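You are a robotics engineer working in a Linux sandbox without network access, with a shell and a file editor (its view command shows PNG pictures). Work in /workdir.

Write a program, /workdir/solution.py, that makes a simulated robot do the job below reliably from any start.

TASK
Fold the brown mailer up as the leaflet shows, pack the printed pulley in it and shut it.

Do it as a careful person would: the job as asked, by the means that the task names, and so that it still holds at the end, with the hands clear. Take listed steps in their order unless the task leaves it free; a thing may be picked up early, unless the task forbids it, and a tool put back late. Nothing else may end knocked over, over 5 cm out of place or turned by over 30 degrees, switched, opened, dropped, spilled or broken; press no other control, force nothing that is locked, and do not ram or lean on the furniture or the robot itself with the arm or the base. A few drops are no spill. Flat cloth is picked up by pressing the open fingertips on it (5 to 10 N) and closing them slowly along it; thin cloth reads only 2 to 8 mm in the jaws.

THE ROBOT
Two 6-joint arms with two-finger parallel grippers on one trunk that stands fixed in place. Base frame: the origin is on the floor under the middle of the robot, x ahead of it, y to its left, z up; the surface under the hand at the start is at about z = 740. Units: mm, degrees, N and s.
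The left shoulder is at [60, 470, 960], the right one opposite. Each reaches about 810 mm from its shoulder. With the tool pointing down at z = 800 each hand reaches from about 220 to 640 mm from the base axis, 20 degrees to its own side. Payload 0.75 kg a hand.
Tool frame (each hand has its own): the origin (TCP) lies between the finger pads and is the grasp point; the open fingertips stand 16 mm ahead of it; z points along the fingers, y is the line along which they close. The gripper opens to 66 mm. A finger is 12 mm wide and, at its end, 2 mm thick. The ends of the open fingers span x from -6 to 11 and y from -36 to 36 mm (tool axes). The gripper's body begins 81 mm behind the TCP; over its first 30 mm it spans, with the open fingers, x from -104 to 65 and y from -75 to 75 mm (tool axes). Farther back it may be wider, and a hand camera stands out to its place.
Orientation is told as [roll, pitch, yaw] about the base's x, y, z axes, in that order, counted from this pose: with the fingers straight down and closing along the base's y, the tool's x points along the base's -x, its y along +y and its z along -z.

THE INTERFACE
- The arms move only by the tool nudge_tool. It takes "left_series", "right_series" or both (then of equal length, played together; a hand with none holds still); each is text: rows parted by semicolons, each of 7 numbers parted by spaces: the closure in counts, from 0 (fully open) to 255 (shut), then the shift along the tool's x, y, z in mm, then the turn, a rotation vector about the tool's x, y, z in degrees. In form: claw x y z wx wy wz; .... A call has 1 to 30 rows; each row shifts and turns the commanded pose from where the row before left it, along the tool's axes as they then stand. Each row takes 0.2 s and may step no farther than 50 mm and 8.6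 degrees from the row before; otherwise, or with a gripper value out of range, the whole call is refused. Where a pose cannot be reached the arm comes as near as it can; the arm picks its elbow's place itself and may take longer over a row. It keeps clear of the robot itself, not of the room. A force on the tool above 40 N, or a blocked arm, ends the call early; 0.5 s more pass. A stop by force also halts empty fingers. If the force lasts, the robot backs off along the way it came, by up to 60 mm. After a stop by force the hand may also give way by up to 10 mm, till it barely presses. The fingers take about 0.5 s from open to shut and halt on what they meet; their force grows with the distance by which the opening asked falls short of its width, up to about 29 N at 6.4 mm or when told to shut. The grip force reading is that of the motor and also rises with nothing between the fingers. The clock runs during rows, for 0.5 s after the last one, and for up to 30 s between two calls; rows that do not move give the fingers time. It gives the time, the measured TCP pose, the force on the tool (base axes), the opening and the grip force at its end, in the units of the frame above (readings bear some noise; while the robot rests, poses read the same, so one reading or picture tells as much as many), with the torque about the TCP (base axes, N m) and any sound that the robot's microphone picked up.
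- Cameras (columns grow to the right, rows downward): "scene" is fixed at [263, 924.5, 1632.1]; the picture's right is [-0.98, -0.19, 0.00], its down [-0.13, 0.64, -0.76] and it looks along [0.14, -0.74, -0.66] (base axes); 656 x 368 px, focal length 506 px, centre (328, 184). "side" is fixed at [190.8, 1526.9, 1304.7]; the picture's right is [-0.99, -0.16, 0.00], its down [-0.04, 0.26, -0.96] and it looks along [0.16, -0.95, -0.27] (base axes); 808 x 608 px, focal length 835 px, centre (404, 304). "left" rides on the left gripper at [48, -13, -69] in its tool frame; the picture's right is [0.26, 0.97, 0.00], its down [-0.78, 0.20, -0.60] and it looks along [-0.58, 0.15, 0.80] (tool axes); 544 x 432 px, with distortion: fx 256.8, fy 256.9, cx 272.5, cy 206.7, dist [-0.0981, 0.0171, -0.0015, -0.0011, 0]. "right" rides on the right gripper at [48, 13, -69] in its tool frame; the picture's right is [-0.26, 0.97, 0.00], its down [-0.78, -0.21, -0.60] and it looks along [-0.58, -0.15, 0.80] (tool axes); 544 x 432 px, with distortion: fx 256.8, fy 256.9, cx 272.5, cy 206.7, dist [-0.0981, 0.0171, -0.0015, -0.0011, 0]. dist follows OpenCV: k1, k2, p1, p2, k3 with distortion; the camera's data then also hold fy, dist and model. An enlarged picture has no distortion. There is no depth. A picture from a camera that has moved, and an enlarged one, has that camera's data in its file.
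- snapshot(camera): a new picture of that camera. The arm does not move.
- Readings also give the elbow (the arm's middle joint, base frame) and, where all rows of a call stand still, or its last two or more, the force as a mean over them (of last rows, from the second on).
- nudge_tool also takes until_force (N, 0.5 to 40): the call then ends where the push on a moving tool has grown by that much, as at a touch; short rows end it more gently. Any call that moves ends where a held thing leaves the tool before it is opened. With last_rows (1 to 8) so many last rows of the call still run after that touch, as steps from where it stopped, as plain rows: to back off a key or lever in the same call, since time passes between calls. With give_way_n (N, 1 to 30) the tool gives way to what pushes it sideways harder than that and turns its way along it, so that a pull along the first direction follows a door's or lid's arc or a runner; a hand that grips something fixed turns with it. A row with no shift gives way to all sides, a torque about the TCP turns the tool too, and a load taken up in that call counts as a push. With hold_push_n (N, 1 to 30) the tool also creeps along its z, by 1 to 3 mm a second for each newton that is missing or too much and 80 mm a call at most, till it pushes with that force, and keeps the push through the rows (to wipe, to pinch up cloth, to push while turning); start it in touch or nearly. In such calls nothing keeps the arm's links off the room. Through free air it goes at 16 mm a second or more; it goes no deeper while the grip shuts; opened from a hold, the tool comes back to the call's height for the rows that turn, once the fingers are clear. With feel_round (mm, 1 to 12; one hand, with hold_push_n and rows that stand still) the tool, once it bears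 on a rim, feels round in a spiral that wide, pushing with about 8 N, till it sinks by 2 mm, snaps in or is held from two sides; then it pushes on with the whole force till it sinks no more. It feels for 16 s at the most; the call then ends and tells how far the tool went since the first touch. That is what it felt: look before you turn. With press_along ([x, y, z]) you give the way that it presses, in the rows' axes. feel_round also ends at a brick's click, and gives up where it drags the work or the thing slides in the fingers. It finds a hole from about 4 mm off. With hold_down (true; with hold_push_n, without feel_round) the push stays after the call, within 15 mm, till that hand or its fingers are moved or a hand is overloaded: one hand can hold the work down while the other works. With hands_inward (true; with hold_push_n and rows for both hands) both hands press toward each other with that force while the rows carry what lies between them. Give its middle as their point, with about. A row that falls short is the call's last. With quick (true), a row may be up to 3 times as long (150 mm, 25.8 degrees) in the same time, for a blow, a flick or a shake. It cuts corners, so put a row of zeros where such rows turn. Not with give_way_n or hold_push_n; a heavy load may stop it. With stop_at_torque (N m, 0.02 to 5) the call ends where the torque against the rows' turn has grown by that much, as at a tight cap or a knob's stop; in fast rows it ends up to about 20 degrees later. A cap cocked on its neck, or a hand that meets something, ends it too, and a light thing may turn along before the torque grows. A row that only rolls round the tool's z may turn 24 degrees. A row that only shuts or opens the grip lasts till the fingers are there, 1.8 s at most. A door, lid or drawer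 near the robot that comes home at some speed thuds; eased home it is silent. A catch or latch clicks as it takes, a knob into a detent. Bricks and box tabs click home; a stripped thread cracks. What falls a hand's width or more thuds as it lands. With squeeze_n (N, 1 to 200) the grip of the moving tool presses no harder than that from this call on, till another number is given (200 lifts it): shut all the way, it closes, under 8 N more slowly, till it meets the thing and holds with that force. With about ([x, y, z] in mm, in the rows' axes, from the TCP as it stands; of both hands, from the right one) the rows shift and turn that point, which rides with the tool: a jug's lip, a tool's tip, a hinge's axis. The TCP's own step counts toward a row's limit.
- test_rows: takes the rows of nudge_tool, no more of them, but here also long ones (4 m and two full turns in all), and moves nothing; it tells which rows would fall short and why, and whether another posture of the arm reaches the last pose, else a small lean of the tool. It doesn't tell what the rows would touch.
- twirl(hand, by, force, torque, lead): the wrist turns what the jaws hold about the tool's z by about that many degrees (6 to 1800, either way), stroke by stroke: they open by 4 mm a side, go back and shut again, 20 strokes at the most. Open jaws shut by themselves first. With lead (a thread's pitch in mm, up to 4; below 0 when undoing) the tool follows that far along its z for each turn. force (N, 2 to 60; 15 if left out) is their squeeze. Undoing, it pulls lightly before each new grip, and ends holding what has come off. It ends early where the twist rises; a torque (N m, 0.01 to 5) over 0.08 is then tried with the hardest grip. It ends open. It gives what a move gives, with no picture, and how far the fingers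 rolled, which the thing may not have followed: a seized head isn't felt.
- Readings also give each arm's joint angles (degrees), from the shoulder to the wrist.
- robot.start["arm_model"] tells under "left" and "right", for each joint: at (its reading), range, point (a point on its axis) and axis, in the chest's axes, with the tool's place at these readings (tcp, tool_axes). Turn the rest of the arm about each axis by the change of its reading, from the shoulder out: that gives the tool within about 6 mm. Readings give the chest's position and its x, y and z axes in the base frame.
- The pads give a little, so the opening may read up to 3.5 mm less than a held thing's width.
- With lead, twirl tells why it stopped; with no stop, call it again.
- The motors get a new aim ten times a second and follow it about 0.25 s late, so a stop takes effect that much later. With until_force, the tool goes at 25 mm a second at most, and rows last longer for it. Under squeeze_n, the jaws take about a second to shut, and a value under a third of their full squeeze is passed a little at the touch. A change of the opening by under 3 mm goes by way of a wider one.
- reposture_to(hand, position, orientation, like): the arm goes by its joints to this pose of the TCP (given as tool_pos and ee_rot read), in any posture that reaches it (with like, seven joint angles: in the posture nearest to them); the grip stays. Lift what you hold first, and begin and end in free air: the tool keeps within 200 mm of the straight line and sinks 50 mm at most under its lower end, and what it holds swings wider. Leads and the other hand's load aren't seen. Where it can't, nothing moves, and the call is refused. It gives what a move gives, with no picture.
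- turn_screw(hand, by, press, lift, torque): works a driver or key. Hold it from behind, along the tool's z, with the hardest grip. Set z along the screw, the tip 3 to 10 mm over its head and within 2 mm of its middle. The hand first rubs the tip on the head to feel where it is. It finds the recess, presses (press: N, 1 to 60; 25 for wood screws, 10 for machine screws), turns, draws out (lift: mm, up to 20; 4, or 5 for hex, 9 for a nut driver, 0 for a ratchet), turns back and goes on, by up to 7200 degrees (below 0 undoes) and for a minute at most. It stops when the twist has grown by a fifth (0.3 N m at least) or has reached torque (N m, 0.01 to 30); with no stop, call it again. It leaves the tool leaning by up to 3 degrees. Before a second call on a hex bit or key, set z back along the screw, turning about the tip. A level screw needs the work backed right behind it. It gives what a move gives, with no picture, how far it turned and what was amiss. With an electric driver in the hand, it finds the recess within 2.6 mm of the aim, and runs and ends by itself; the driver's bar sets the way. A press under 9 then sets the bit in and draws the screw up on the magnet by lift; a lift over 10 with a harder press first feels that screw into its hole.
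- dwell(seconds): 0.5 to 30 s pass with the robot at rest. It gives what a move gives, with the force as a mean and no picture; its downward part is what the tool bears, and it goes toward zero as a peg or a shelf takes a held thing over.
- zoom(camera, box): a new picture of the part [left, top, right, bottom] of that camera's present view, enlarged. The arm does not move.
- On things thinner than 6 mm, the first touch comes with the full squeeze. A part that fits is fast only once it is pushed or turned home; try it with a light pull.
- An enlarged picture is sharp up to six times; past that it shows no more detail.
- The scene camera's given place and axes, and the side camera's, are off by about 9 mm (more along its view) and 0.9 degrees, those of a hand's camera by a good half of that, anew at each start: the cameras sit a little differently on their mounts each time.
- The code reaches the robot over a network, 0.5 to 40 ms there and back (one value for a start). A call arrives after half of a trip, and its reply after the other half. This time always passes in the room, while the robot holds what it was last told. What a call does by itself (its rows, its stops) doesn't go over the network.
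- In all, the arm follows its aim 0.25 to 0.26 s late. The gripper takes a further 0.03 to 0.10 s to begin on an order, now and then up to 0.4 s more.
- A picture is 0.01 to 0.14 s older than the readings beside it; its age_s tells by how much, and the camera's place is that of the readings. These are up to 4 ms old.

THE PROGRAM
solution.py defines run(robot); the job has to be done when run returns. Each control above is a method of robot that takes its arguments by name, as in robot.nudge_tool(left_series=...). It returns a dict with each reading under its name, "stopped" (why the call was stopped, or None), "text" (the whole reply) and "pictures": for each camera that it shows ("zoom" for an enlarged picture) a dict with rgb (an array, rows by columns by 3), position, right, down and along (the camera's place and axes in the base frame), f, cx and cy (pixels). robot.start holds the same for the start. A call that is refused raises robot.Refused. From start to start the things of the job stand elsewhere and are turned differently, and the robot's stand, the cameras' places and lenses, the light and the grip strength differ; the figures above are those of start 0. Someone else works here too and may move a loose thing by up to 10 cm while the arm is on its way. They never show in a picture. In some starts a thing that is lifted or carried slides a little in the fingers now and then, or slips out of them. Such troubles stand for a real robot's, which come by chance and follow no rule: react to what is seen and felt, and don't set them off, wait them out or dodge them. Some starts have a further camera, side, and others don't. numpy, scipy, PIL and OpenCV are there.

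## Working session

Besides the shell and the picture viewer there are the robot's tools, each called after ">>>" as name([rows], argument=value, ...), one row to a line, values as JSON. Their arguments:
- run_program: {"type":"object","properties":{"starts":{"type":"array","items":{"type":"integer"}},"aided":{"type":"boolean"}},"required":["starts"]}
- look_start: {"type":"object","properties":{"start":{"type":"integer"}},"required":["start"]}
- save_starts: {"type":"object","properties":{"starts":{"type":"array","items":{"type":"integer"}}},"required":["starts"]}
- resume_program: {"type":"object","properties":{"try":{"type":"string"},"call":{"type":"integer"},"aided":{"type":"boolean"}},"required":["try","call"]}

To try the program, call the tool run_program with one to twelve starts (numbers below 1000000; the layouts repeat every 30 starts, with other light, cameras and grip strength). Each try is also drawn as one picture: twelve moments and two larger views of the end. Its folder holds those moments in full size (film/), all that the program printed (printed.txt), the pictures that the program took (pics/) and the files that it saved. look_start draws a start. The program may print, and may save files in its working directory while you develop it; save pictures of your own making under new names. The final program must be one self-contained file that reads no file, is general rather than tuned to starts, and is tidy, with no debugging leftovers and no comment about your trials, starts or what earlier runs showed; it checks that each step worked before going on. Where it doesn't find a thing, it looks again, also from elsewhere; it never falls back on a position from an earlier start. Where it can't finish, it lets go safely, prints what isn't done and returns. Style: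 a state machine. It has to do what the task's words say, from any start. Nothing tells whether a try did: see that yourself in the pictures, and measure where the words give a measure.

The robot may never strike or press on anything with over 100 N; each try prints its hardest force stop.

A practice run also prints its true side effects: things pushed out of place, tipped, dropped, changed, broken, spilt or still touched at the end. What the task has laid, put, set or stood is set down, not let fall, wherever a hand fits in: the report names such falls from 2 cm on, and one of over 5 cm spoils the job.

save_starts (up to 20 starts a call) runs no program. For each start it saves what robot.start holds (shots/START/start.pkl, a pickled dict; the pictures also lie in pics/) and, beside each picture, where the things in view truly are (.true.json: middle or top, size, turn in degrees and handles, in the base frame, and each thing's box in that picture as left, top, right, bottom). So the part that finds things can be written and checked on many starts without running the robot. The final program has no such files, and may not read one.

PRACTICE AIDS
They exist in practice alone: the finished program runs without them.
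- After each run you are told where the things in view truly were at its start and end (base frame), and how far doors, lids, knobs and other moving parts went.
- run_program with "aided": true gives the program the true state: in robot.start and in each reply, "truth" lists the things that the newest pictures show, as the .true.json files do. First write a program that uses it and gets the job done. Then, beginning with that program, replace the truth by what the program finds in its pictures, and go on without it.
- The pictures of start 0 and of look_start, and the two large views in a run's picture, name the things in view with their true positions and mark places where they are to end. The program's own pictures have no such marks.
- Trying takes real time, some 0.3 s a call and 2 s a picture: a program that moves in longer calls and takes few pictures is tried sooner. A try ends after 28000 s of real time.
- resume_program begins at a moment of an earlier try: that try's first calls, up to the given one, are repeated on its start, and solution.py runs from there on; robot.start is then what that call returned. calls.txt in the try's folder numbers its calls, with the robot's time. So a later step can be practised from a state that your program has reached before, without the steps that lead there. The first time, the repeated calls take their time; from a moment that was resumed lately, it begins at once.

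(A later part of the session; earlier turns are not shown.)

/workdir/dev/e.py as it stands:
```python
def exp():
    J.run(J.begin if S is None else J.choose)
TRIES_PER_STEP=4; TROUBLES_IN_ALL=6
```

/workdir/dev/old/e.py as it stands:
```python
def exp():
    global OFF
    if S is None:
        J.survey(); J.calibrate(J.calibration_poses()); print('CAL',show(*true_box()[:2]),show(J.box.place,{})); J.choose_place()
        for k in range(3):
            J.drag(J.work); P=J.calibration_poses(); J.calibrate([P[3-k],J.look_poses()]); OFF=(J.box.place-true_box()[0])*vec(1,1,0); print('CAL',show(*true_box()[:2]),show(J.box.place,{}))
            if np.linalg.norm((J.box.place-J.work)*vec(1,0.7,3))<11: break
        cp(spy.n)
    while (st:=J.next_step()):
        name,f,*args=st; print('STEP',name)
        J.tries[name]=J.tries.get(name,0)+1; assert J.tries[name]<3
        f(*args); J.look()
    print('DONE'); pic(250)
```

```bash
cat /tmp/a.txt /tmp/b.txt; ps aux | grep -E "python3 (-u )?(lt|t4)" | grep -v grep | awk '{print $2,$3,$4,$10,$12,$13,$14}'; grep -c '####' /tmp/sweep.txt; ls -la /workdir/runs/049_start9/log.pkl; df -h /workdir | tail -1; free -m | head -2; ls /workdir/dev/cache*
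```

```text
049_start9
40 1s 1.00 [0 2 0] [] 
312 22s 0.98 [1 0 1] [F lfe lbe lt li ro rt ri] lfe 83/90 lbe 81/89 lt 96/80 li 92/99 rt 99/80 ri 87/99
335 25s 0.98 [0 0 0] [lfe lbe lt li rfe rbe rt ri rw] lfe 83/90 rfe 83/90 lbe 81/89 lt 95/80 li 92/100 rt 99/80 ri 87/99 rw 97/92
358 11s 0.98 [ 0 -1  0] [lfe lbe lt li lw rfe rt ri] lfe 83/90 rfe 84/90 lbe 81/89 lt 95/80 li 93/100 rt 99/80 ri 87/99
375 13s 0.99 [1 0 0] [lfe lbe lt li lw rfe rt ri rw] lfe 83/90 rfe 83/90 lbe 81/89 lt 94/80 li 93/100 rt 99/80 ri 87/99 rw 97/92
396 13s 0.99 [ 0 -1  0] [lfe lbe lt li lw rfe rt ri rw] lfe 82/90 rfe 83/90 lbe 81/89 lt 94/80 li 94/100 rt 99/80 ri 87/99 rw 97/92
414 14s 0.99 [ 0 -1  0] [lfe lbe lt li lw rfe rt ri rw] rfe 83/90 lbe 81/89 lt 94/80 li 94/100 rt 99/80 ri 87/99 rw 98/92
049_start4
40 1s 1.00 [ 2 -1  0] [] 
51 1s 1.00 [ 3 -2 -1] [] 
62 1s 1.00 [ 3 -2  0] [] 
390 11s 0.98 [1 0 0] [lfe lbe lt li lw rfe rt ri] lfe 82/90 rfe 83/90 lbe 81/89 lt 100/81 li 88/98 rt 98/80 ri 89/99 lw 97/93
409 10s 0.99 [1 0 0] [lfe lbe lt lw rfe rt ri] lfe 82/90 lbe 81/89 lt 95/81 rt 95/80 ri 92/99 lw 96/93
429 10s 0.99 [1 0 0] [lfe lbe lt rfe rt ri rw] lfe 82/90 lbe 81/89 lt 95/81 rt 94/80 ri 92/99 rw 98/93
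452 12s 0.98 [ 1 -1  0] [fl lfe lbe lt rfe rt ri rw] lfe 82/90 rfe 83/90 lbe 81/89 lt 95/81 ri 93/86 rw 99/93
493 24s 1.00 [0 0 0] [lid fl lfe lbe lt lw rfe ri rw] lfe 104/90 rfe 104/90 lbe 83/90 lt 55/81 ri 52/85 lw 99/93 rw 100/92
049_start3
40 1s 1.00 [0 5 1] [] 
318 22s 1.00 [0 1 0] [lfe lt li rfe rbe rt ri rw] lfe 83/90 rfe 82/90 rbe 81/89 lt 96/83 li 91/96 rt 95/81 ri 92/98 rw 95/92
339 11s 1.00 [0 0 1] [lfe lt lw rfe rbe rt ri] lfe 82/90 rfe 82/90 rbe 82/89 lt 96/83 rt 95/80 ri 92/99 lw 98/92
379 23s 0.99 [0 1 0] [fl lfe lbe lt lw rfe rt ri] lfe 82/90 rfe 82/90 lt 96/83 rt 94/82 ri 93/97 lw 99/92
417 10s 1.00 [0 1 0] [lid fl lfe lt lw rfe rbe rt] lfe 104/90 rfe 104/90 rbe 83/90 lt 59/83 rt 54/95 lw 100/92
049_start6
349 12s 1.00 [-1  1 -1] [lfe lt li rfe rbe rt ri rw] lfe 83/90 rfe 83/90 rbe 81/89 lt 97/80 li 90/99 rt 99/80 ri 88/99
370 12s 1.00 [-1  0 -1] [lfe lt li lw rfe rbe rt ri] lfe 83/90 rfe 83/90 rbe 82/89 lt 98/80 li 89/99 rt 98/80 ri 89/99
389 11s 1.00 [-1  0 -1] [lfe lt li rfe rbe rt ri] lfe 83/90 rfe 84/90 rbe 82/89 lt 98/80 li 89/99 rt 99/80 ri 88/99
410 13s 1.00 [1 1 0] [fl lfe lt li lw rfe rbe rt ri] lfe 83/90 rfe 83/90 rbe 82/89 lt 98/80 li 89/99 rt 97/83 ri 90/96 lw 100/93
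449 14s 1.00 [0 2 0] [lid fl lfe lt li lw rfe rbe rt ri] lfe 104/90 rfe 100/90 rbe 100/90 lt 99/80 li 88/99 rt 105/87 ri 49/93 lw 101/93
049_start15
109 3s 0.99 [0 0 0] [F] lfe 16/-3
156 5s 0.96 [1 0 0] [B lid floor] lfe 15/-3
187 5s 0.97 [1 1 0] [lfe rfe rbe] lfe 10/-3
315 10s 0.99 [ 0  1 -1] [lfe lbe lt li ro rt ri] lbe 81/89 lt 95/80 li 92/99 rt 99/80 ri 88/99
338 20s 0.99 [1 1 0] [lbe lt li rfe rbe rt ri rw] rfe 83/90 lbe 82/89 rbe 81/89 lt 95/80 li 93/99 rt 97/80 ri 90/99 rw 96/93
357 8s 0.99 [1 0 0] [lbe lt li lw rfe rbe rt ri] rfe 83/90 lbe 82/89 rbe 81/89 lt 95/80 li 93/99 rt 97/80 ri 90/100
376 7s 0.99 [1 1 0] [lbe lt li rfe rbe rt ri] rfe 83/90 lbe 82/89 rbe 81/89 lt 95/80 li 93/99 rt 97/80 ri 90/100
396 9s 0.99 [0 1 0] [fl lbe lt li rfe rbe rt ri] rfe 83/90 lbe 82/89 rbe 82/89 lt 96/80 li 92/99 rt 97/83 ri 90/96
432 21s 0.99 [2 2 0] [lid fl lbe lt li lw rfe rbe rt ri rw] rfe 105/90 lbe 84/90 rbe 83/90 lt 104/80 li 44/99 rt 65/83 ri 83/96 lw 104/92 rw 104/93
048_start2
422 4s 0.99 [ 0  1 -1] [lid fl] fl 97/88
049_start9
40 1s 1.00 [0 2 0] [] 
273 12s 0.97 [0 0 0] [F lfe lbe lt li ro rt ri] lfe 93/90 lbe 81/89 lt 99/80 li 88/99 rt -12/1 ri 26/1
312 13s 0.98 [1 0 1] [lfe lbe lt li rfe rbe rt ri rw] lfe 83/90 rfe 83/90 lbe 81/89 lt 95/80 li 92/99 rt 99/80 ri 87/99
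335 12s 0.98 [0 0 0] [lfe lbe lt li lw rfe rt ri] lfe 83/90 rfe 83/90 lbe 81/89 lt 94/80 li 93/100 rt 99/80 ri 87/99
358 13s 0.98 [ 0 -1  0] [lfe lbe lt li lw rfe rt ri rw] lfe 83/90 rfe 84/90 lbe 81/89 lt 94/80 li 93/100 rt 99/80 ri 87/99 rw 97/92
375 13s 0.99 [1 0 0] [lfe lbe lt li lw rfe rt ri rw] lfe 83/90 rfe 83/90 lbe 81/89 lt 94/80 li 94/100 rt 99/80 ri 87/99 rw 97/92
396 13s 0.99 [ 0 -1  0] [lfe lbe lt li lw rfe rt ri rw] lfe 82/90 rfe 83/90 lbe 81/89 lt 94/80 li 94/100 rt 99/80 ri 87/99 rw 97/92
049_start4
40 1s 1.00 [ 3 -1  0] [] 
51 1s 1.00 [ 3 -2 -1] [] 
62 1s 1.00 [ 3 -2  0] [] 
202 5s 1.00 [ 0 -1  0] [lfe rfe rbe] lfe 8/-3
312 10s 0.99 [1 0 0] [lfe lbe lt li ro rt ri] lfe 83/90 lbe 81/89 lt 95/80 li 93/99 rt 28/1 ri -15/1
371 11s 0.99 [ 1 -1  0] [lfe lbe lt li lw rfe rt ri] lfe 83/90 rfe 83/90 lbe 81/89 lt 95/81 li 93/98 rt 95/80 ri 92/99
390 10s 0.98 [1 0 0] [lfe lbe lt lw rfe rt ri] lfe 82/90 rfe 83/90 lbe 81/89 lt 95/81 rt 95/80 ri 92/99 lw 97/93
409 10s 0.99 [1 0 0] [lfe lbe lt rfe rt ri rw] lfe 82/90 lbe 81/89 lt 95/81 rt 95/80 ri 92/99 rw 98/93
429 11s 0.99 [1 0 0] [fl lfe lbe lt rfe rt ri rw] lfe 82/90 lbe 81/89 lt 95/81 rt 94/80 ri 92/99 rw 98/93
452 12s 0.98 [ 1 -1  0] [lid fl lfe lbe lt lw rfe ri rw] lfe 82/90 rfe 83/90 lbe 81/89 lt 95/81 ri 93/86 lw 99/93 rw 99/93
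049_start3
40 1s 1.00 [0 5 1] [] 
178 7s 0.99 [-3  0  1] [lfe lbe lo li ri] lfe 6/-3 lo 7/0 li -8/1 ri -7/-0
262 10s 1.00 [0 0 0] [lfe lbe lt li ro rt ri] lbe 81/89 lt 88/82 li 100/97 rt 8/1 ri -8/1
300 12s 1.00 [0 0 1] [lfe lt li rfe rbe rt ri rw] rbe 81/89 lt 99/82 li 88/97 rt 99/81 ri 88/98
318 10s 1.00 [0 1 0] [lfe lt lw rfe rbe rt ri] rfe 82/90 rbe 81/89 lt 96/83 rt 95/81 ri 92/98
339 9s 1.00 [0 0 1] [lfe lt rfe rbe rt ri] lfe 82/90 rfe 82/90 rbe 82/89 lt 96/83 rt 95/80 ri 92/99
358 12s 1.01 [0 0 1] [fl lfe lbe lt lw rfe rt ri] lfe 83/90 rfe 83/90 lbe 81/89 lt 96/83 rt 95/80 ri 92/99 lw 98/92
379 11s 0.99 [0 0 0] [lid fl lfe lt lw rfe rbe rt] lfe 82/90 rfe 82/90 rbe 82/89 lt 97/83 rt 94/82 lw 100/92
049_start6
200 5s 0.98 [-2  1  0] [lfe lbe li] li -7/1
286 10s 1.00 [-1  1 -1] [lfe lbe lt li ro rt ri] lfe 84/90 lbe 82/89 lt 96/80 li 91/99 rt 30/1 ri -17/1
329 12s 1.00 [0 1 0] [lfe lt li rfe rbe rt ri rw] lfe 83/90 rfe 83/90 rbe 81/89 lt 97/80 li 90/99 rt 99/80 ri 88/99
349 11s 1.00 [-1  1 -1] [lfe lt li lw rfe rbe rt ri] lfe 83/90 rfe 83/90 rbe 81/89 lt 97/80 li 89/99 rt 99/80 ri 88/99
370 11s 1.00 [-1  0 -1] [lfe lt li rfe rbe rt ri] lfe 83/90 rfe 84/90 rbe 82/89 lt 98/80 li 89/99 rt 97/80 ri 89/99
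389 13s 1.00 [-1  0 -1] [fl lfe lt li lw rfe rbe rt ri] lfe 83/90 rfe 84/90 rbe 82/89 lt 98/80 li 89/99 rt 97/80 ri 89/99 lw 99/93
410 13s 1.00 [1 1 0] [lid fl lfe lt li lw rfe rbe rt ri] lfe 83/90 rfe 83/90 rbe 82/89 lt 99/80 li 89/99 rt 99/83 ri 88/96 lw 101/93
13
-rw-r--r-- 1 agent agent 41905775 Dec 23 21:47 /workdir/runs/049_start9/log.pkl
/dev/vda        252G  3.4G   78G   5% /
               total        used        free      shared  buff/cache   available
Mem:            3984         295        3762          13         102        3689
/workdir/dev/cache_045_start1.pkl
/workdir/dev/cache_048_start11.pkl
/workdir/dev/cache_048_start16.pkl
/workdir/dev/cache_048_start2.pkl
/workdir/dev/cache_049_start15.pkl
/workdir/dev/cache_049_start3.pkl
/workdir/dev/cache_049_start4.pkl
/workdir/dev/cache_049_start6.pkl
/workdir/dev/cache_049_start9.pkl
```

```bash
cd /workdir/dev; wc -l p*.py dbg.py e.py; cat x.sh; cat /tmp/sweep.txt | head -80
```

```text
  323 p1_arm.py
  120 p2_cal.py
   65 p3_flat.py
  228 p3_see.py
  134 p4_box.py
  445 p5_job.py
  224 p6_run.py
   93 dbg.py
    3 e.py
 1635 total
cd /workdir/dev; python3 mk.py p1_arm.py p4_box.py p2_cal.py p3_see.py p5_job.py p6_run.py dbg.py "$@"
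##### (365, -125, -8)
raise the front wall | q5 8 l raise_by_ear:158
fold the back wall | limit 1 l 2 raise_by_ear:166; table 10 r rail fold_back:208; stand 17 r rail fold_back:217; leanl -20 [158]
fold the right ears | table 12 r rail fold_ear:238; stand 10 r cam tr@fold_ear:237; R>right wing 4 rail fold_ear:239
fold the left ears | table 12 l rail fold_ear:238; L>left wing 4 rail fold_ear:239
roll the left side | hands 25 rail cam roll_side:314
roll the right side | limit 0 r 6 fold_side:296; hands 21 cam rail roll_side:314
fold the left wing | stand 21 r mount fold_wing:340; R>right wing 4 cam fold_wing:340; leanl -32 [347]
pack the pulley | limit 4 l 2 pack:380; L>left wing 5 rail tr@pack:378
shut the lid | L>flap 0 tip tr@tuck_in:436; leanl -39 [436]
##### (365, -165, -8)
raise the front wall | q5 8 l raise_by_ear:166; limit 2 l 2 raise_by_ear:160
fold the front wall | leanl -11 [184]
fold the back wall | limit 0 l 2 raise_by_ear:166; table 10 r rail fold_back:208; stand 17 r rail fold_back:217; leanl -27 [158]
fold the right ears | table 12 r rail fold_ear:238; stand 10 r cam tr@fold_ear:237; R>right wing 4 rail fold_ear:239
fold the left ears | limit 5 l 2 fold_ear:238; table 12 l rail fold_ear:238; L>left wing 4 rail fold_ear:239
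roll the left side | leanl -12 [314]
roll the right side | miss -1 r roll_side:310; limit 0 r 6 fold_side:296; hands 21 cam rail roll_side:314
fold the left wing | stand 21 r mount fold_wing:340; R>right wing 4 cam fold_wing:340; leanl -42 [347]
pack the pulley | leanl -16 [379]; limit 2 l 2 pack:380; L>front 0 cam pack:380
shut the lid | L>flap 0 tip tr@tuck_in:436; L>left wing 2 rail tuck_in:439; leanl -52 [436]
##### (340, -150, -5)
raise the front wall | speed -29 l tr@raise_by_ear:157; q5 3 l raise_by_ear:158; stand 11 l cam raise_by_ear:158
fold the front wall | stand 9 l rail tr@fold_front:183
fold the back wall | limit 1 l 2 raise_by_ear:166; table 10 r rail fold_back:208; stand 3 r rail fold_back:217; leanl -15 [158]
fold the right ears | table 12 r rail fold_ear:238; stand 0 r cam tr@fold_ear:237; R>right wing 4 rail fold_ear:239
fold the left ears | table 12 l rail fold_ear:238; L>left wing 4 rail fold_ear:239
roll the right side | miss -1 r roll_side:310; limit 0 r 6 fold_side:296; hands 21 cam rail roll_side:314
fold the right wing | stand 18 l mount fold_wing:340
fold the left wing | stand 16 r mount fold_wing:340; R>right wing 4 cam fold_wing:340; leanl -35 [347]
pack the pulley | leanl -12 [379]; limit 3 l 2 pack:380
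shut the lid | stand 21 l rail tuck_in:441; L>flap 0 tip tr@tuck_in:436; L>left wing 2 mount tuck_in:439; leanl -39 [436]
##### (345, -125, 0)
raise the front wall | speed -83 l raise_by_ear:166; miss -2 l raise_by_ear:166; q5 1 l raise_by_ear:166; limit 0 l 4 raise_by_ear:166; stand 3 l cam raise_by_ear:158
fold the front wall | stand 6 l rail tr@fold_front:183
fold the back wall | limit 1 l 2 raise_by_ear:166; table 10 r rail fold_back:208; stand 21 r cam fold_back:217; leanl -6 [158]
fold the right ears | table 12 r rail fold_ear:238; stand 22 r cam fold_ear:238; R>right wing 4 rail fold_ear:239
fold the left ears | table 12 l rail fold_ear:238; stand 22 l cam fold_ear:238; L>left wing 4 rail fold_ear:239
straighten the walls | stand 24 l cam tr@right_walls:256
roll the left side | hands 21 rail cam roll_side:314
roll the right side | limit 0 r 6 fold_side:296; hands 21 cam rail roll_side:314
fold the right wing | stand 18 l mount fold_wing:340
fold the left wing | stand 18 r mount fold_wing:340; R>right wing 4 cam fold_wing:340; leanl -29 [347]
pack the pulley | leanl -8 [379]; limit 4 l 2 pack:380; L>lid 2 rail tr@pack:378; L>left wing 0 rail tr@pack:378
shut the lid | L>left wing 4 mount tuck_in:439; leanl -30 [436]
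##### (375, -90, -8)
raise the front wall | speed -24 l raise_by_ear:160; q5 10 l raise_by_ear:158
fold the back wall | limit 1 l 2 raise_by_ear:166; table 10 r rail fold_back:208; leanl -16 [158]
fold the right ears | table 12 r rail fold_ear:238; stand 20 r cam tr@fold_ear:237; R>right wing 4 rail fold_ear:239
fold the left ears | table 12 l rail fold_ear:238; L>left wing 4 rail fold_ear:239
roll the left side | hands 21 rail cam roll_side:314
roll the right side | limit 1 r 6 roll_side:310; hands 21 cam rail roll_side:314
fold the left wing | R>right wing 4 cam fold_wing:340; leanl -25 [347]
pack the pulley | limit 5 l 2 pack:380; L>left wing 0 rail tr@pack:378
shut the lid | L>flap 0 tip tr@tuck_in:436; leanl -32 [436]
##### (350, -170, 3)
raise the front wall | speed -35 l raise_by_ear:160; q5 5 l raise_by_ear:166; stand 0 l cam tr@raise_by_ear:157
fold the front wall | limit 6 l 2 tr@fold_front:183; stand 6 l rail tr@fold_front:183; leanl -9 [184]
fold the back wall | limit 1 l 2 raise_by_ear:166; table 10 r rail fold_back:208; leanl -11 [158]
fold the right ears | table 12 r rail fold_ear:238; R>right wing 4 rail fold_ear:239
fold the left ears | table 12 l rail fold_ear:238; stand 16 l cam fold_ear:238; L>left wing 4 rail fold_ear:239
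straighten the walls | stand 16 l cam tr@right_walls:256
roll the left side | leanl -11 [314]
roll the right side | miss -2 r roll_side:310; limit 0 r 6 fold_side:296; hands 21 cam rail roll_side:314
fold the right wing | stand 14 l mount fold_wing:340
fold the left wing | stand 22 r mount fold_wing:340; R>right wing 4 cam fold_wing:340; leanl -41 [347]
pack the pulley | leanl -23 [379]; limit 2 l 2 pack:380; L>front 1 cam pack:380; L>left wing 2 mount pack:380
shut the lid | limit 5 l 6 tuck_in:441; stand 22 l rail tuck_in:441; L>flap 0 tip tr@tuck_in:436; L>left wing 0 rail tuck_in:439; leanl -42 [436]
##### (390, -130, -22)
raise the front wall | limit 3 l 2 raise_by_ear:160; leanl -14 [160]
fold the front wall | leanl -10 [184]
fold the back wall | miss -2 l raise_by_ear:166; limit 0 l 2 raise_by_ear:166; table 10 r rail fold_back:208; stand 0 r rail fold_back:217; leanl -44 [158]
fold the right ears | table 12 r rail fold_ear:238; stand 0 r cam tr@fold_ear:237; R>right wing 4 rail fold_ear:239
fold the left ears | miss -21 l fold_ear:238; limit 0 l 2 tr@fold_ear:237; L>left wing 5 mount fold_ear:239; leanl -15 [238]
straighten the walls | limit 2 r 6 hold:58; leanl -24 [260]
roll the left side | q5 13 r fold_side:293; leanl -9 [314]
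roll the right side | limit 0 r 6 fold_side:296; hands 21 cam rail roll_side:314; stand 17 r rail tr@fold_side:292
fold the left wing | hands 20 cam rail fold_wing:347; R>right wing 4 cam fold_wing:340; leanl -37 [347]
pack the pulley | limit 3 l 2 pack:380
fold the flap | limit 4 l 2 fold_flap:410; leanl -8 [410]
```

```bash
cd /workdir/dev; cat p1_arm.py p4_box.py
```

```text
import re
from collections import Counter

import cv2
import numpy as np
from scipy.ndimage import map_coordinates
from scipy.optimize import least_squares
from scipy.spatial.transform import Rotation

# ---------------------------------------------------------------- geometry helpers

HANDS = ("left", "right")
SIDE = {"left": 1, "right": -1}
OTHER = {"left": "right", "right": "left"}
TABLE_Z = 740.0
UP = np.array([0.0, 0.0, 1.0])
TOOL_DOWN = np.diag([-1.0, 1.0, -1.0])


def vec(*values):
    return np.array(values, float)


def unit(v):
    return np.asarray(v, float) / np.linalg.norm(v)


def cosd(a):
    return np.cos(np.radians(a))


def sind(a):
    return np.sin(np.radians(a))


def cross(a, b):
    return a[..., [1, 2, 0]] * b[..., [2, 0, 1]] - a[..., [2, 0, 1]] * b[..., [1, 2, 0]]


def turn(rotvec):
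    """Rotation matrix of a rotation vector in degrees."""
    w = np.radians(np.asarray(rotvec, float))
    angle = np.sqrt(w @ w)
    if angle < 1e-12:
        return np.eye(3)
    x, y, z = w / angle
    k = np.array([[0, -z, y], [z, 0, -x], [-y, x, 0]])
    return np.eye(3) + np.sin(angle) * k + (1 - np.cos(angle)) * k @ k


def turned(matrices, vectors):
    return (matrices @ vectors[..., None])[..., 0]


def turn_of(matrix):
    return np.degrees(Rotation.from_matrix(matrix).as_rotvec())


def nearest_rotation(matrix):
    return Rotation.from_matrix(matrix).as_matrix()


def tool_axes(z, x=None, y=None):
    """Tool orientation with the fingers along z and its x (or y) as near as can be to the given one."""
    z = unit(z)
    if x is None:
        x = cross(np.asarray(y, float), z)
    x = np.asarray(x, float)
    x = unit(x - z * (x @ z))
    return np.column_stack([x, cross(z, x), z])


# ---------------------------------------------------------------- arms

TIP = vec(4.0, 0.0, 15.5)                       # middle of the fingertips, tool frame
WRIST_TO_TIP = vec(4.0, 0.0, 215.5)
REACH = 585.0                                   # from the shoulder to the wrist, with a margin
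JOINTS = [0, 1, 3, 4, 5, 6]                     # the third reading is no real joint
STIFFNESS = vec(43, 265, 227, 78, 37, 10.4)     # N m per radian
FRICTION_LAG = vec(0.30, 0.60, 0.50, 0.15, 0.17, 0.35)   # degrees
SAG = vec(0, 0.125, 0.125, 0.6, 0.8, 0)         # degrees per N m of the arm's own weight
LINK_MASS = vec(0.8, 0.8, 0.3, 0.4, 0.7)
# Spread of the unknowns: joint zeros, shift and tilt of the arm's foot, flex under its weight.
ERROR_SPREAD = vec(1, 1, 1, 3, 3, 4, 4, 4, 2, 0.4, 0.4, 0.1, 0.001, 0.08, 0.15, 0.4, 0.4, 0.001)


def claw_for(opening):
    return int(round(np.clip(255 * (1 - opening / 66), 0, 255)))


class Arm:
    """One arm: kinematics, the errors of its readings, and what it was last told."""

    def __init__(self, name, start):
        model = start["arm_model"][name]
        chest = vec(0, 0, round(start["chest position"][2]))
        self.name = name
        self.zero = np.array(model["at"])[JOINTS]
        self.limits = np.array(model["range"])[JOINTS]
        self.points = np.array(model["point"])[JOINTS] + chest
        self.axes = np.array([unit(a) for a in np.array(model["axis"])[JOINTS]])
        self.tool = nearest_rotation(np.array(model["tool_axes"]).T)
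        self.tip = np.array(model["tcp"]) + chest + self.tool @ TIP
        self.shoulder = self.points[1]
        self.errors = np.zeros(len(ERROR_SPREAD))
        self.mount, self.mount_share = None, 0
        self.q = self.zero.copy()
        self.read(start)
        self.claw = claw_for(self.opening)
        self.adopt_reading()
        self.trim = np.zeros(6)

    def chain(self, q):
        """Fingertip, tool axes, joint places and joint axes at these joint angles."""
        rot, shift, points, axes = np.eye(3), np.zeros(3), [], []
        for point, axis, angle in zip(self.points, self.axes, q - self.zero):
            points.append(rot @ point + shift)
            axes.append(rot @ axis)
            rot = rot @ turn(axis * angle)
            shift = points[-1] - rot @ point
        return rot @ self.tip + shift, rot @ self.tool, np.array(points), np.array(axes)

    @staticmethod
    def weight_torque(tip, rot, points, axes):
        centres = np.vstack([(points[1:5] + points[2:6]) / 2, tip - rot @ vec(14, 0, 115)])
        carried = np.triu(np.ones((6, 5)), -1) * LINK_MASS
        lever = carried @ centres - carried.sum(1)[:, None] * points
        return 9.81e-3 * (cross(lever, -UP) * axes).sum(1)

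    def true_pose(self, q, errors=None):
        """Where fingertip and tool really are when the joints read q."""
        e = self.errors if errors is None else errors
        tip, rot = self.chain(q + e[:6] + e[12:] * self.weight_torque(*self.chain(q)))[:2]
        tilt = turn(e[9:12])
        return self.shoulder + tilt @ (tip - self.shoulder) + e[6:9], tilt @ rot

    def learn(self, errors):
        self.errors = errors
        self.aim = self.true_pose(self.aim_q)

    def camera_pose(self, q, errors=None):
        tip, rot = self.true_pose(q, errors)
        return tip + rot @ (self.mount[0] - TIP), rot @ self.mount[1]

    def solve(self, tip, rot, q, pose_of=None):
        """Joint readings near q that give this pose, and how far short they fall (mm)."""
        pose_of = pose_of or self.true_pose
        for _ in range(40):
            at, axes_at = pose_of(q)[:2]
            miss = np.r_[tip - at, 200 * np.radians(turn_of(rot @ axes_at.T))]
            if np.linalg.norm(miss) < 0.03:
                break
            at, _, points, axes = self.chain(q)
            jac = np.r_[cross(axes, at - points).T, 200 * axes.T]
            step = np.degrees(np.linalg.solve(jac.T @ jac + 20 * np.eye(6), jac.T @ miss))
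            q = np.clip(q + step * min(1, 15 / np.abs(step).max()), *self.limits.T)
        return q, np.linalg.norm(miss)

    def within_reach(self, tip, rot):
        """These tool axes, leaned toward the shoulder as far as the arm needs to reach tip."""
        for _ in range(80):
            if np.linalg.norm(tip - rot @ WRIST_TO_TIP - self.shoulder) < REACH:
                break
            rot = turn(unit(cross(rot[:, 2], tip - self.shoulder))) @ rot
        return rot

    def way_round(self, start, goal):
        """Poses on the straight line between two poses, the wrist turning within its limits."""
        q0 = self.solve(start.tip, self.within_reach(start.tip, start.rot), self.aim_q)[0]
        rot = self.within_reach(goal.tip, goal.rot)
        found = [self.solve(goal.tip, rot, np.r_[q0[:3], 0, 60, roll]) for roll in (-110, 0, 110)]
        q1 = min(found, key=lambda f: f[1] + (f[0][4] < 0))[0]
        count = int(np.abs(q1 - q0)[3:].max() // 30) + 1
        return [Pose(start.tip + (goal.tip - start.tip) * f, self.true_pose(q0 + (q1 - q0) * f)[1], goal.opening)
                for f in np.arange(1, count) / count] + [goal]

    def read(self, reply):
        n = self.name
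        self.read_rot = Rotation.from_euler("xyz", reply[n + "_ee_rot"], degrees=True).as_matrix() @ TOOL_DOWN
        self.read_tcp = np.array(reply[n + "_tool_pos"], float)
        self.q = np.array(reply[n + "_joint angles"], float)[JOINTS]
        self.opening = reply[n + "_opening"]
        self.force = np.array(reply.get(n + "_mean force", reply[n + "_wrist_force"]), float)

    def adopt_reading(self):
        """After a stop the robot takes the measured pose as its command."""
        at, axes_at = self.chain(self.q - SAG * self.weight_torque(*self.chain(self.q)))[:2]
        self.command = (at - axes_at @ TIP, axes_at)
        self.aim_q = self.q.copy()
        self.aim = self.true_pose(self.q)
        self.slack = np.zeros(6)
        self.push = np.zeros(3)

    @property
    def pose(self):
        return self.true_pose(self.q)

    @property
    def felt(self):
        """The force that the fingertip exerts, from how far the soft joints lag behind their aim."""
        at, _, points, axes = self.chain(self.q)
        levers = cross(axes, at - points)
        give = levers.T @ (levers / STIFFNESS[:, None]) / 1000 + 0.5 * np.eye(3)
        return self.push + np.linalg.solve(give, self.aim[0] - self.pose[0])

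    def row_to(self, tip, rot, claw, push):
        """The row that brings the fingertip to this pose, pushing with this force (N)."""
        q, _ = self.solve(tip, rot, self.aim_q)
        self.slack = np.clip(self.slack + (q - self.aim_q) / 0.08, -1, 1)
        at, axes_at, points, axes = self.chain(q)
        torque = cross(axes, at - points) @ push / 1000
        lead = (FRICTION_LAG * self.slack - SAG * self.weight_torque(at, axes_at, points, axes)
                + np.degrees(torque / STIFFNESS) + self.trim)
        at, axes_at = self.chain(q + lead)[:2]
        tcp = at - axes_at @ TIP
        last_tcp, last_rot = self.command
        step = np.round(np.r_[last_rot.T @ (tcp - last_tcp), turn_of(last_rot.T @ axes_at)], 3)
        step[3:] *= min(1, 8.55 / (np.linalg.norm(step[3:]) + 1e-9))
        self.command = (tcp, last_rot @ turn(step[3:]))
        self.aim, self.aim_q, self.claw, self.push = (tip, rot), q, claw, push
        return "%d " % claw + " ".join("%.3f" % s for s in step)


class Trouble(Exception):
    """A step did not go as planned."""


class Pose:
    """Aim for a hand: fingertip, tool axes, opening (mm) and push (N); None keeps what it was."""

    def __init__(self, tip=None, rot=None, opening=None, push=None):
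        self.tip, self.rot, self.opening, self.push = tip, rot, opening, push


class Body:
    """Moves both hands through fingertip poses in the room's true coordinates."""

    clicks = 0

    def __init__(self, robot):
        self.robot = robot
        self.arms = {h: Arm(h, robot.start) for h in HANDS}
        self.reply = robot.start

    def take(self, reply):
        self.reply = reply
        self.clicks += str(reply.get("heard")).count("click")
        for arm in self.arms.values():
            arm.read(reply)

    def reposture(self, hand, tcp):
        self.take(self.robot.reposture_to(hand=hand, position=list(map(float, tcp)), orientation=[0, 0, 0]))
        arm = self.arms[hand]
        arm.adopt_reading()
        if not self.reply["stopped"]:
            arm.command = (np.array(tcp, float), TOOL_DOWN)

    def move(self, ways, step=25.0, rest=0, **options):
        """Plays each hand's poses, leg by leg together."""
        ways = {h: w if isinstance(w, list) else [w] for h, w in ways.items()}
        rows = {h: [] for h in ways}
        last = {h: (*self.arms[h].aim, self.arms[h].claw, self.arms[h].push) for h in ways}
        for leg in range(max(map(len, ways.values()))):
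            goal, count = {}, 1
            for h, way in ways.items():
                p = way[leg] if leg < len(way) else Pose()
                wanted = (p.tip, p.rot, None if p.opening is None else claw_for(p.opening), p.push)
                tip, rot, claw, push = (old if new is None else new for old, new in zip(last[h], wanted))
                goal[h] = (tip, self.arms[h].within_reach(tip, rot), claw, push)
                count = max(count, np.linalg.norm(goal[h][0] - last[h][0]) / step,
                            np.linalg.norm(turn_of(last[h][1].T @ goal[h][1])) / 7.5,
                            np.linalg.norm(goal[h][3] - last[h][3]) / 6)
            count = int(np.ceil(count))
            for h in ways:
                (tip0, rot0, _, push0), (tip1, rot1, claw, push1) = last[h], goal[h]
                swing = turn_of(rot0.T @ rot1)
                rows[h] += [(tip0 + (tip1 - tip0) * f, rot0 @ turn(swing * f), claw, push0 + (push1 - push0) * f)
                            for f in np.arange(1, count + 1) / count]
            last = goal
        self.play({h: r + r[-1:] * rest for h, r in rows.items()}, options)

    def play(self, rows, options):
        """Sends the rows. A jolt on a hand that only bears down is no reason to give up."""
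        count = max(map(len, rows.values()))
        bearing = {h: rows.get(h, [(*arm.aim, arm.claw, arm.push)] * count)
                   for h, arm in self.arms.items() if arm.push[2] < -10}
        first = jolts = 0
        while first < count:
            series = {h + "_series": "; ".join(self.arms[h].row_to(*row) for row in r[first:first + 30])
                      for h, r in rows.items()}
            self.take(self.robot.nudge_tool(**series, **options))
            stop = self.reply["stopped"] or next((key for key in self.reply if "out of reach" in key), None)
            if not stop:
                first += 30
                continue
            for arm in self.arms.values():
                arm.adopt_reading()
            where, jolts = re.search(r"row (\d+) \((\w+) hand", stop), jolts + 1
            note('STOP', stop[:60])
            if not where or jolts > 2 or not (self.arms[where[2]].opening > 1 if "left the tool" in stop else where[2] in bearing):
                raise Trouble(stop)
            first, rows = min(first + int(where[1]), count) - 1, {**rows, **bearing}
            if any(np.linalg.norm(r[first][0] - self.arms[h].pose[0]) > 30 for h, r in rows.items()):
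                raise Trouble(stop)

    def lower(self, hand, z):
        """Lowers the hand till it bears on something, to this height at most."""
        try:
            self.move({hand: Pose(vec(*self.arms[hand].aim[0][:2], z))}, 4, until_force=8)
        except Trouble:
            pass

    def settle(self, hand, tolerance=0.7):
        """In free air, trims the command till the fingertip rests on its aim."""
        arm = self.arms[hand]
        for attempt in range(4):
            if np.linalg.norm(arm.aim[0] - arm.pose[0]) < tolerance:
                break
            miss = arm.aim_q - arm.q
            overshot = miss * arm.slack < 0
            arm.trim = np.clip(arm.trim + np.clip(miss, -0.3, 0.3) * np.where(overshot, 0.3, 0.8), -0.6, 0.6)
            arm.slack = np.where(np.abs(miss) > 0.07, np.sign(miss), arm.slack)
            self.move({hand: Pose()})

# ---------------------------------------------------------------- the mailer

# The blank's own frame: origin under the middle of its floor, u toward the lid, v to the left.
MID = 1.5                                       # half the card's thickness; the creases lie there


def mirrored(half):
    return half + [(u, -v) for u, v in half[::-1] if v]


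def blank_panels():
    """For each panel: its parent, a point of its crease, the way it runs from there, its outline."""
    panels = {
        "floor": ("table", (54.2, 0), (-1, 0), mirrored([(-54, 88.4), (54.2, 88.4)])),
        "front": ("floor", (-54, 0), (-1, 0),
                  mirrored([(-97, 0), (-98, 4.5), (-101, 8.3), (-107, 10.3), (-107, 85), (-54, 85)])),
        "back": ("floor", (54.2, 0), (1, 0), mirrored([(54.2, 85), (107.1, 85)])),
        "lid": ("back", (107.1, 0), (1, 0), mirrored([(107.1, 77.3), (211.6, 77.3)])),
        "flap": ("lid", (211.6, 0), (1, 0),
                 mirrored([(211.6, 72.5), (238, 72.3), (247, 70), (254, 64.5), (258, 58), (259, 50)]))}
    ear = [(105, 85), (103.5, 112), (90.5, 136), (62, 136), (58.3, 132), (56.5, 85)]
    for hand, s in SIDE.items():
        for name, parent, crease, outline in (
                ("front ear", "front", 85, [(-u, v) for u, v in ear]),
                ("back ear", "back", 85, ear[::-1]),
                ("outer", "floor", 88.4, [(-55.5, 88.4), (-55.5, 141.3), (55.5, 141.3), (55.5, 88.4)]),
                ("top", hand + " outer", 141.3, [(-51, 141.3), (-50.5, 148), (50.5, 148), (51, 141.3)]),
                ("inner", hand + " top", 148, [(-50.5, 148), (-48.5, 200), (48.5, 200), (50.5, 148)]),
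                ("wing", "lid", 77.3,
                 [(110, 77.3), (114.8, 91), (123, 101), (134, 110), (155, 121.5), (191, 121.5), (205, 77.3)])):
            panels[hand + " " + name] = (parent, (0, s * crease), (0, s), [(u, s * v) for u, v in outline][::s])
    return panels


PANELS = blank_panels()
NAMES = list(PANELS)
CORNERS = [np.array([(u, v, MID) for u, v in PANELS[name][3]]) for name in NAMES]
MAP_CORNER = vec(-120, -215)


def panel_map():
    """The number of the panel on each square millimetre of the flat blank, or -1."""
    numbers = np.full((390, 430), -1, np.int16)
    for number, name in enumerate(NAMES):
        corners = (np.array(PANELS[name][3]) - MAP_CORNER)[:, ::-1]
        cv2.fillPoly(numbers, [np.round(corners * 8).astype(np.int32)], number, shift=3)
    return numbers


PANEL_MAP = panel_map()


def panel_at(points):
    cells = np.clip(points[..., :2] - MAP_CORNER + 0.5, 0, vec(*PANEL_MAP.shape) - 1).astype(int)
    return PANEL_MAP[cells[..., 0], cells[..., 1]]


def panel_edges():
    """Points along the panels' edges: panel number, place on the flat blank, the way out of the panel."""
    rows = []
    for number, corners in enumerate(CORNERS):
        sense = np.sign(cross(corners, np.roll(corners, -1, 0))[:, 2].sum())
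        for a, b in zip(corners, np.roll(corners, -1, 0)):
            count = int(np.linalg.norm(b - a) / 4.5)
            for point in a + (b - a) * (np.arange(count)[:, None] + 0.5) / max(count, 1):
                on_tab = abs(point[1]) > 199 and 15 < abs(point[0]) < 42
                if not on_tab:
                    rows.append((number, point, sense * cross(unit(b - a), UP)))
    return [np.array(column) for column in zip(*rows)]


EDGE_PANEL, EDGE_POINT, EDGE_OUT = panel_edges()


class Mailer:
    """Where the mailer lies (x, y, yaw) and how far each crease is folded."""

    def __init__(self, place, angles=None):
        self.place = np.array(place, float)
        self.angles = dict(angles or {name: 0.0 for name in PANELS})
        self.axes = turn([0, 0, place[2]])
        self.frames = {"table": (self.axes, vec(place[0], place[1], TABLE_Z))}

    def folded(self, angles):
        return Mailer(self.place, {**self.angles, **angles})

    def frame(self, name):
        if name not in self.frames:
            parent, crease, way, _ = PANELS[name]
            rot, shift = self.frame(parent)
            fold, pivot = turn(self.angles[name] * vec(way[1], -way[0], 0)), vec(*crease, MID)
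            self.frames[name] = rot @ fold, shift + rot @ (pivot - fold @ pivot)
        return self.frames[name]

    def at(self, u, v, z, panel="floor"):
        """Where the point is now that lies at u, v, z while the blank is flat and rides on this panel."""
        rot, shift = self.frame(panel)
        return rot @ vec(u, v, z) + shift

    def local(self, point):
        return (point - self.at(0, 0, 0)) @ self.axes

    def tool(self, lean_u, lean_v, x):
        """Tool axes with the wrist leaning toward u and v by these degrees and x near that way."""
        return self.axes @ tool_axes(-vec(*np.tan(np.radians([lean_u, lean_v])), 1), x=[*x, 0])

    def all_frames(self):
        return [np.array(column) for column in zip(*map(self.frame, NAMES))]

    def first_hit(self, eye, points):
        """Where the rays from eye through points first meet a panel (1 is at the point), and which."""
        rots, shifts = self.all_frames()
        start, rays = ((eye - shifts)[:, None] @ rots), (points - eye) @ rots
        share = (MID - start[..., 2]) / (rays[..., 2] + 1e-9)
        met = (panel_at(start + rays * share[..., None]) == np.arange(len(NAMES))[:, None]) & (share > 0)
        share = np.where(met, share, np.inf)
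        return share.min(0), share.argmin(0)

    def edges_from(self, eye):
        """The edge points in sight: panel, flat place, place, tangent, and whether they are on the outline."""
        rots, shifts = (a[EDGE_PANEL] for a in self.all_frames())
        middles, outs = turned(rots, EDGE_POINT) + shifts, turned(rots, EDGE_OUT)
        tangents = cross(rots[:, :, 2], outs)
        beside = cross(tangents, middles - eye)
        sense = np.sign((beside * outs).sum(1, keepdims=True))
        beside *= sense / (np.linalg.norm(beside, axis=1, keepdims=True) + 1e-9)
        face = MID * np.sign((beside * rots[:, :, 2]).sum(1, keepdims=True))
        points = middles + face * rots[:, :, 2]
        seen = (1 - self.first_hit(eye, points)[0]) * np.linalg.norm(points - eye, axis=1) < 2
        (near, _), (far, behind) = (self.first_hit(eye, points + gap * beside) for gap in (1.5, 5))
        level = np.abs((self.all_frames()[0][behind, :, 2] * rots[:, :, 2]).sum(1)) > 0.98
        seen &= ~(level & (np.abs(far - 1) < 0.04))
        return [a[seen] for a in (EDGE_PANEL, EDGE_POINT + face * UP, points, tangents * sense, np.isinf(np.minimum(near, far)))]
```

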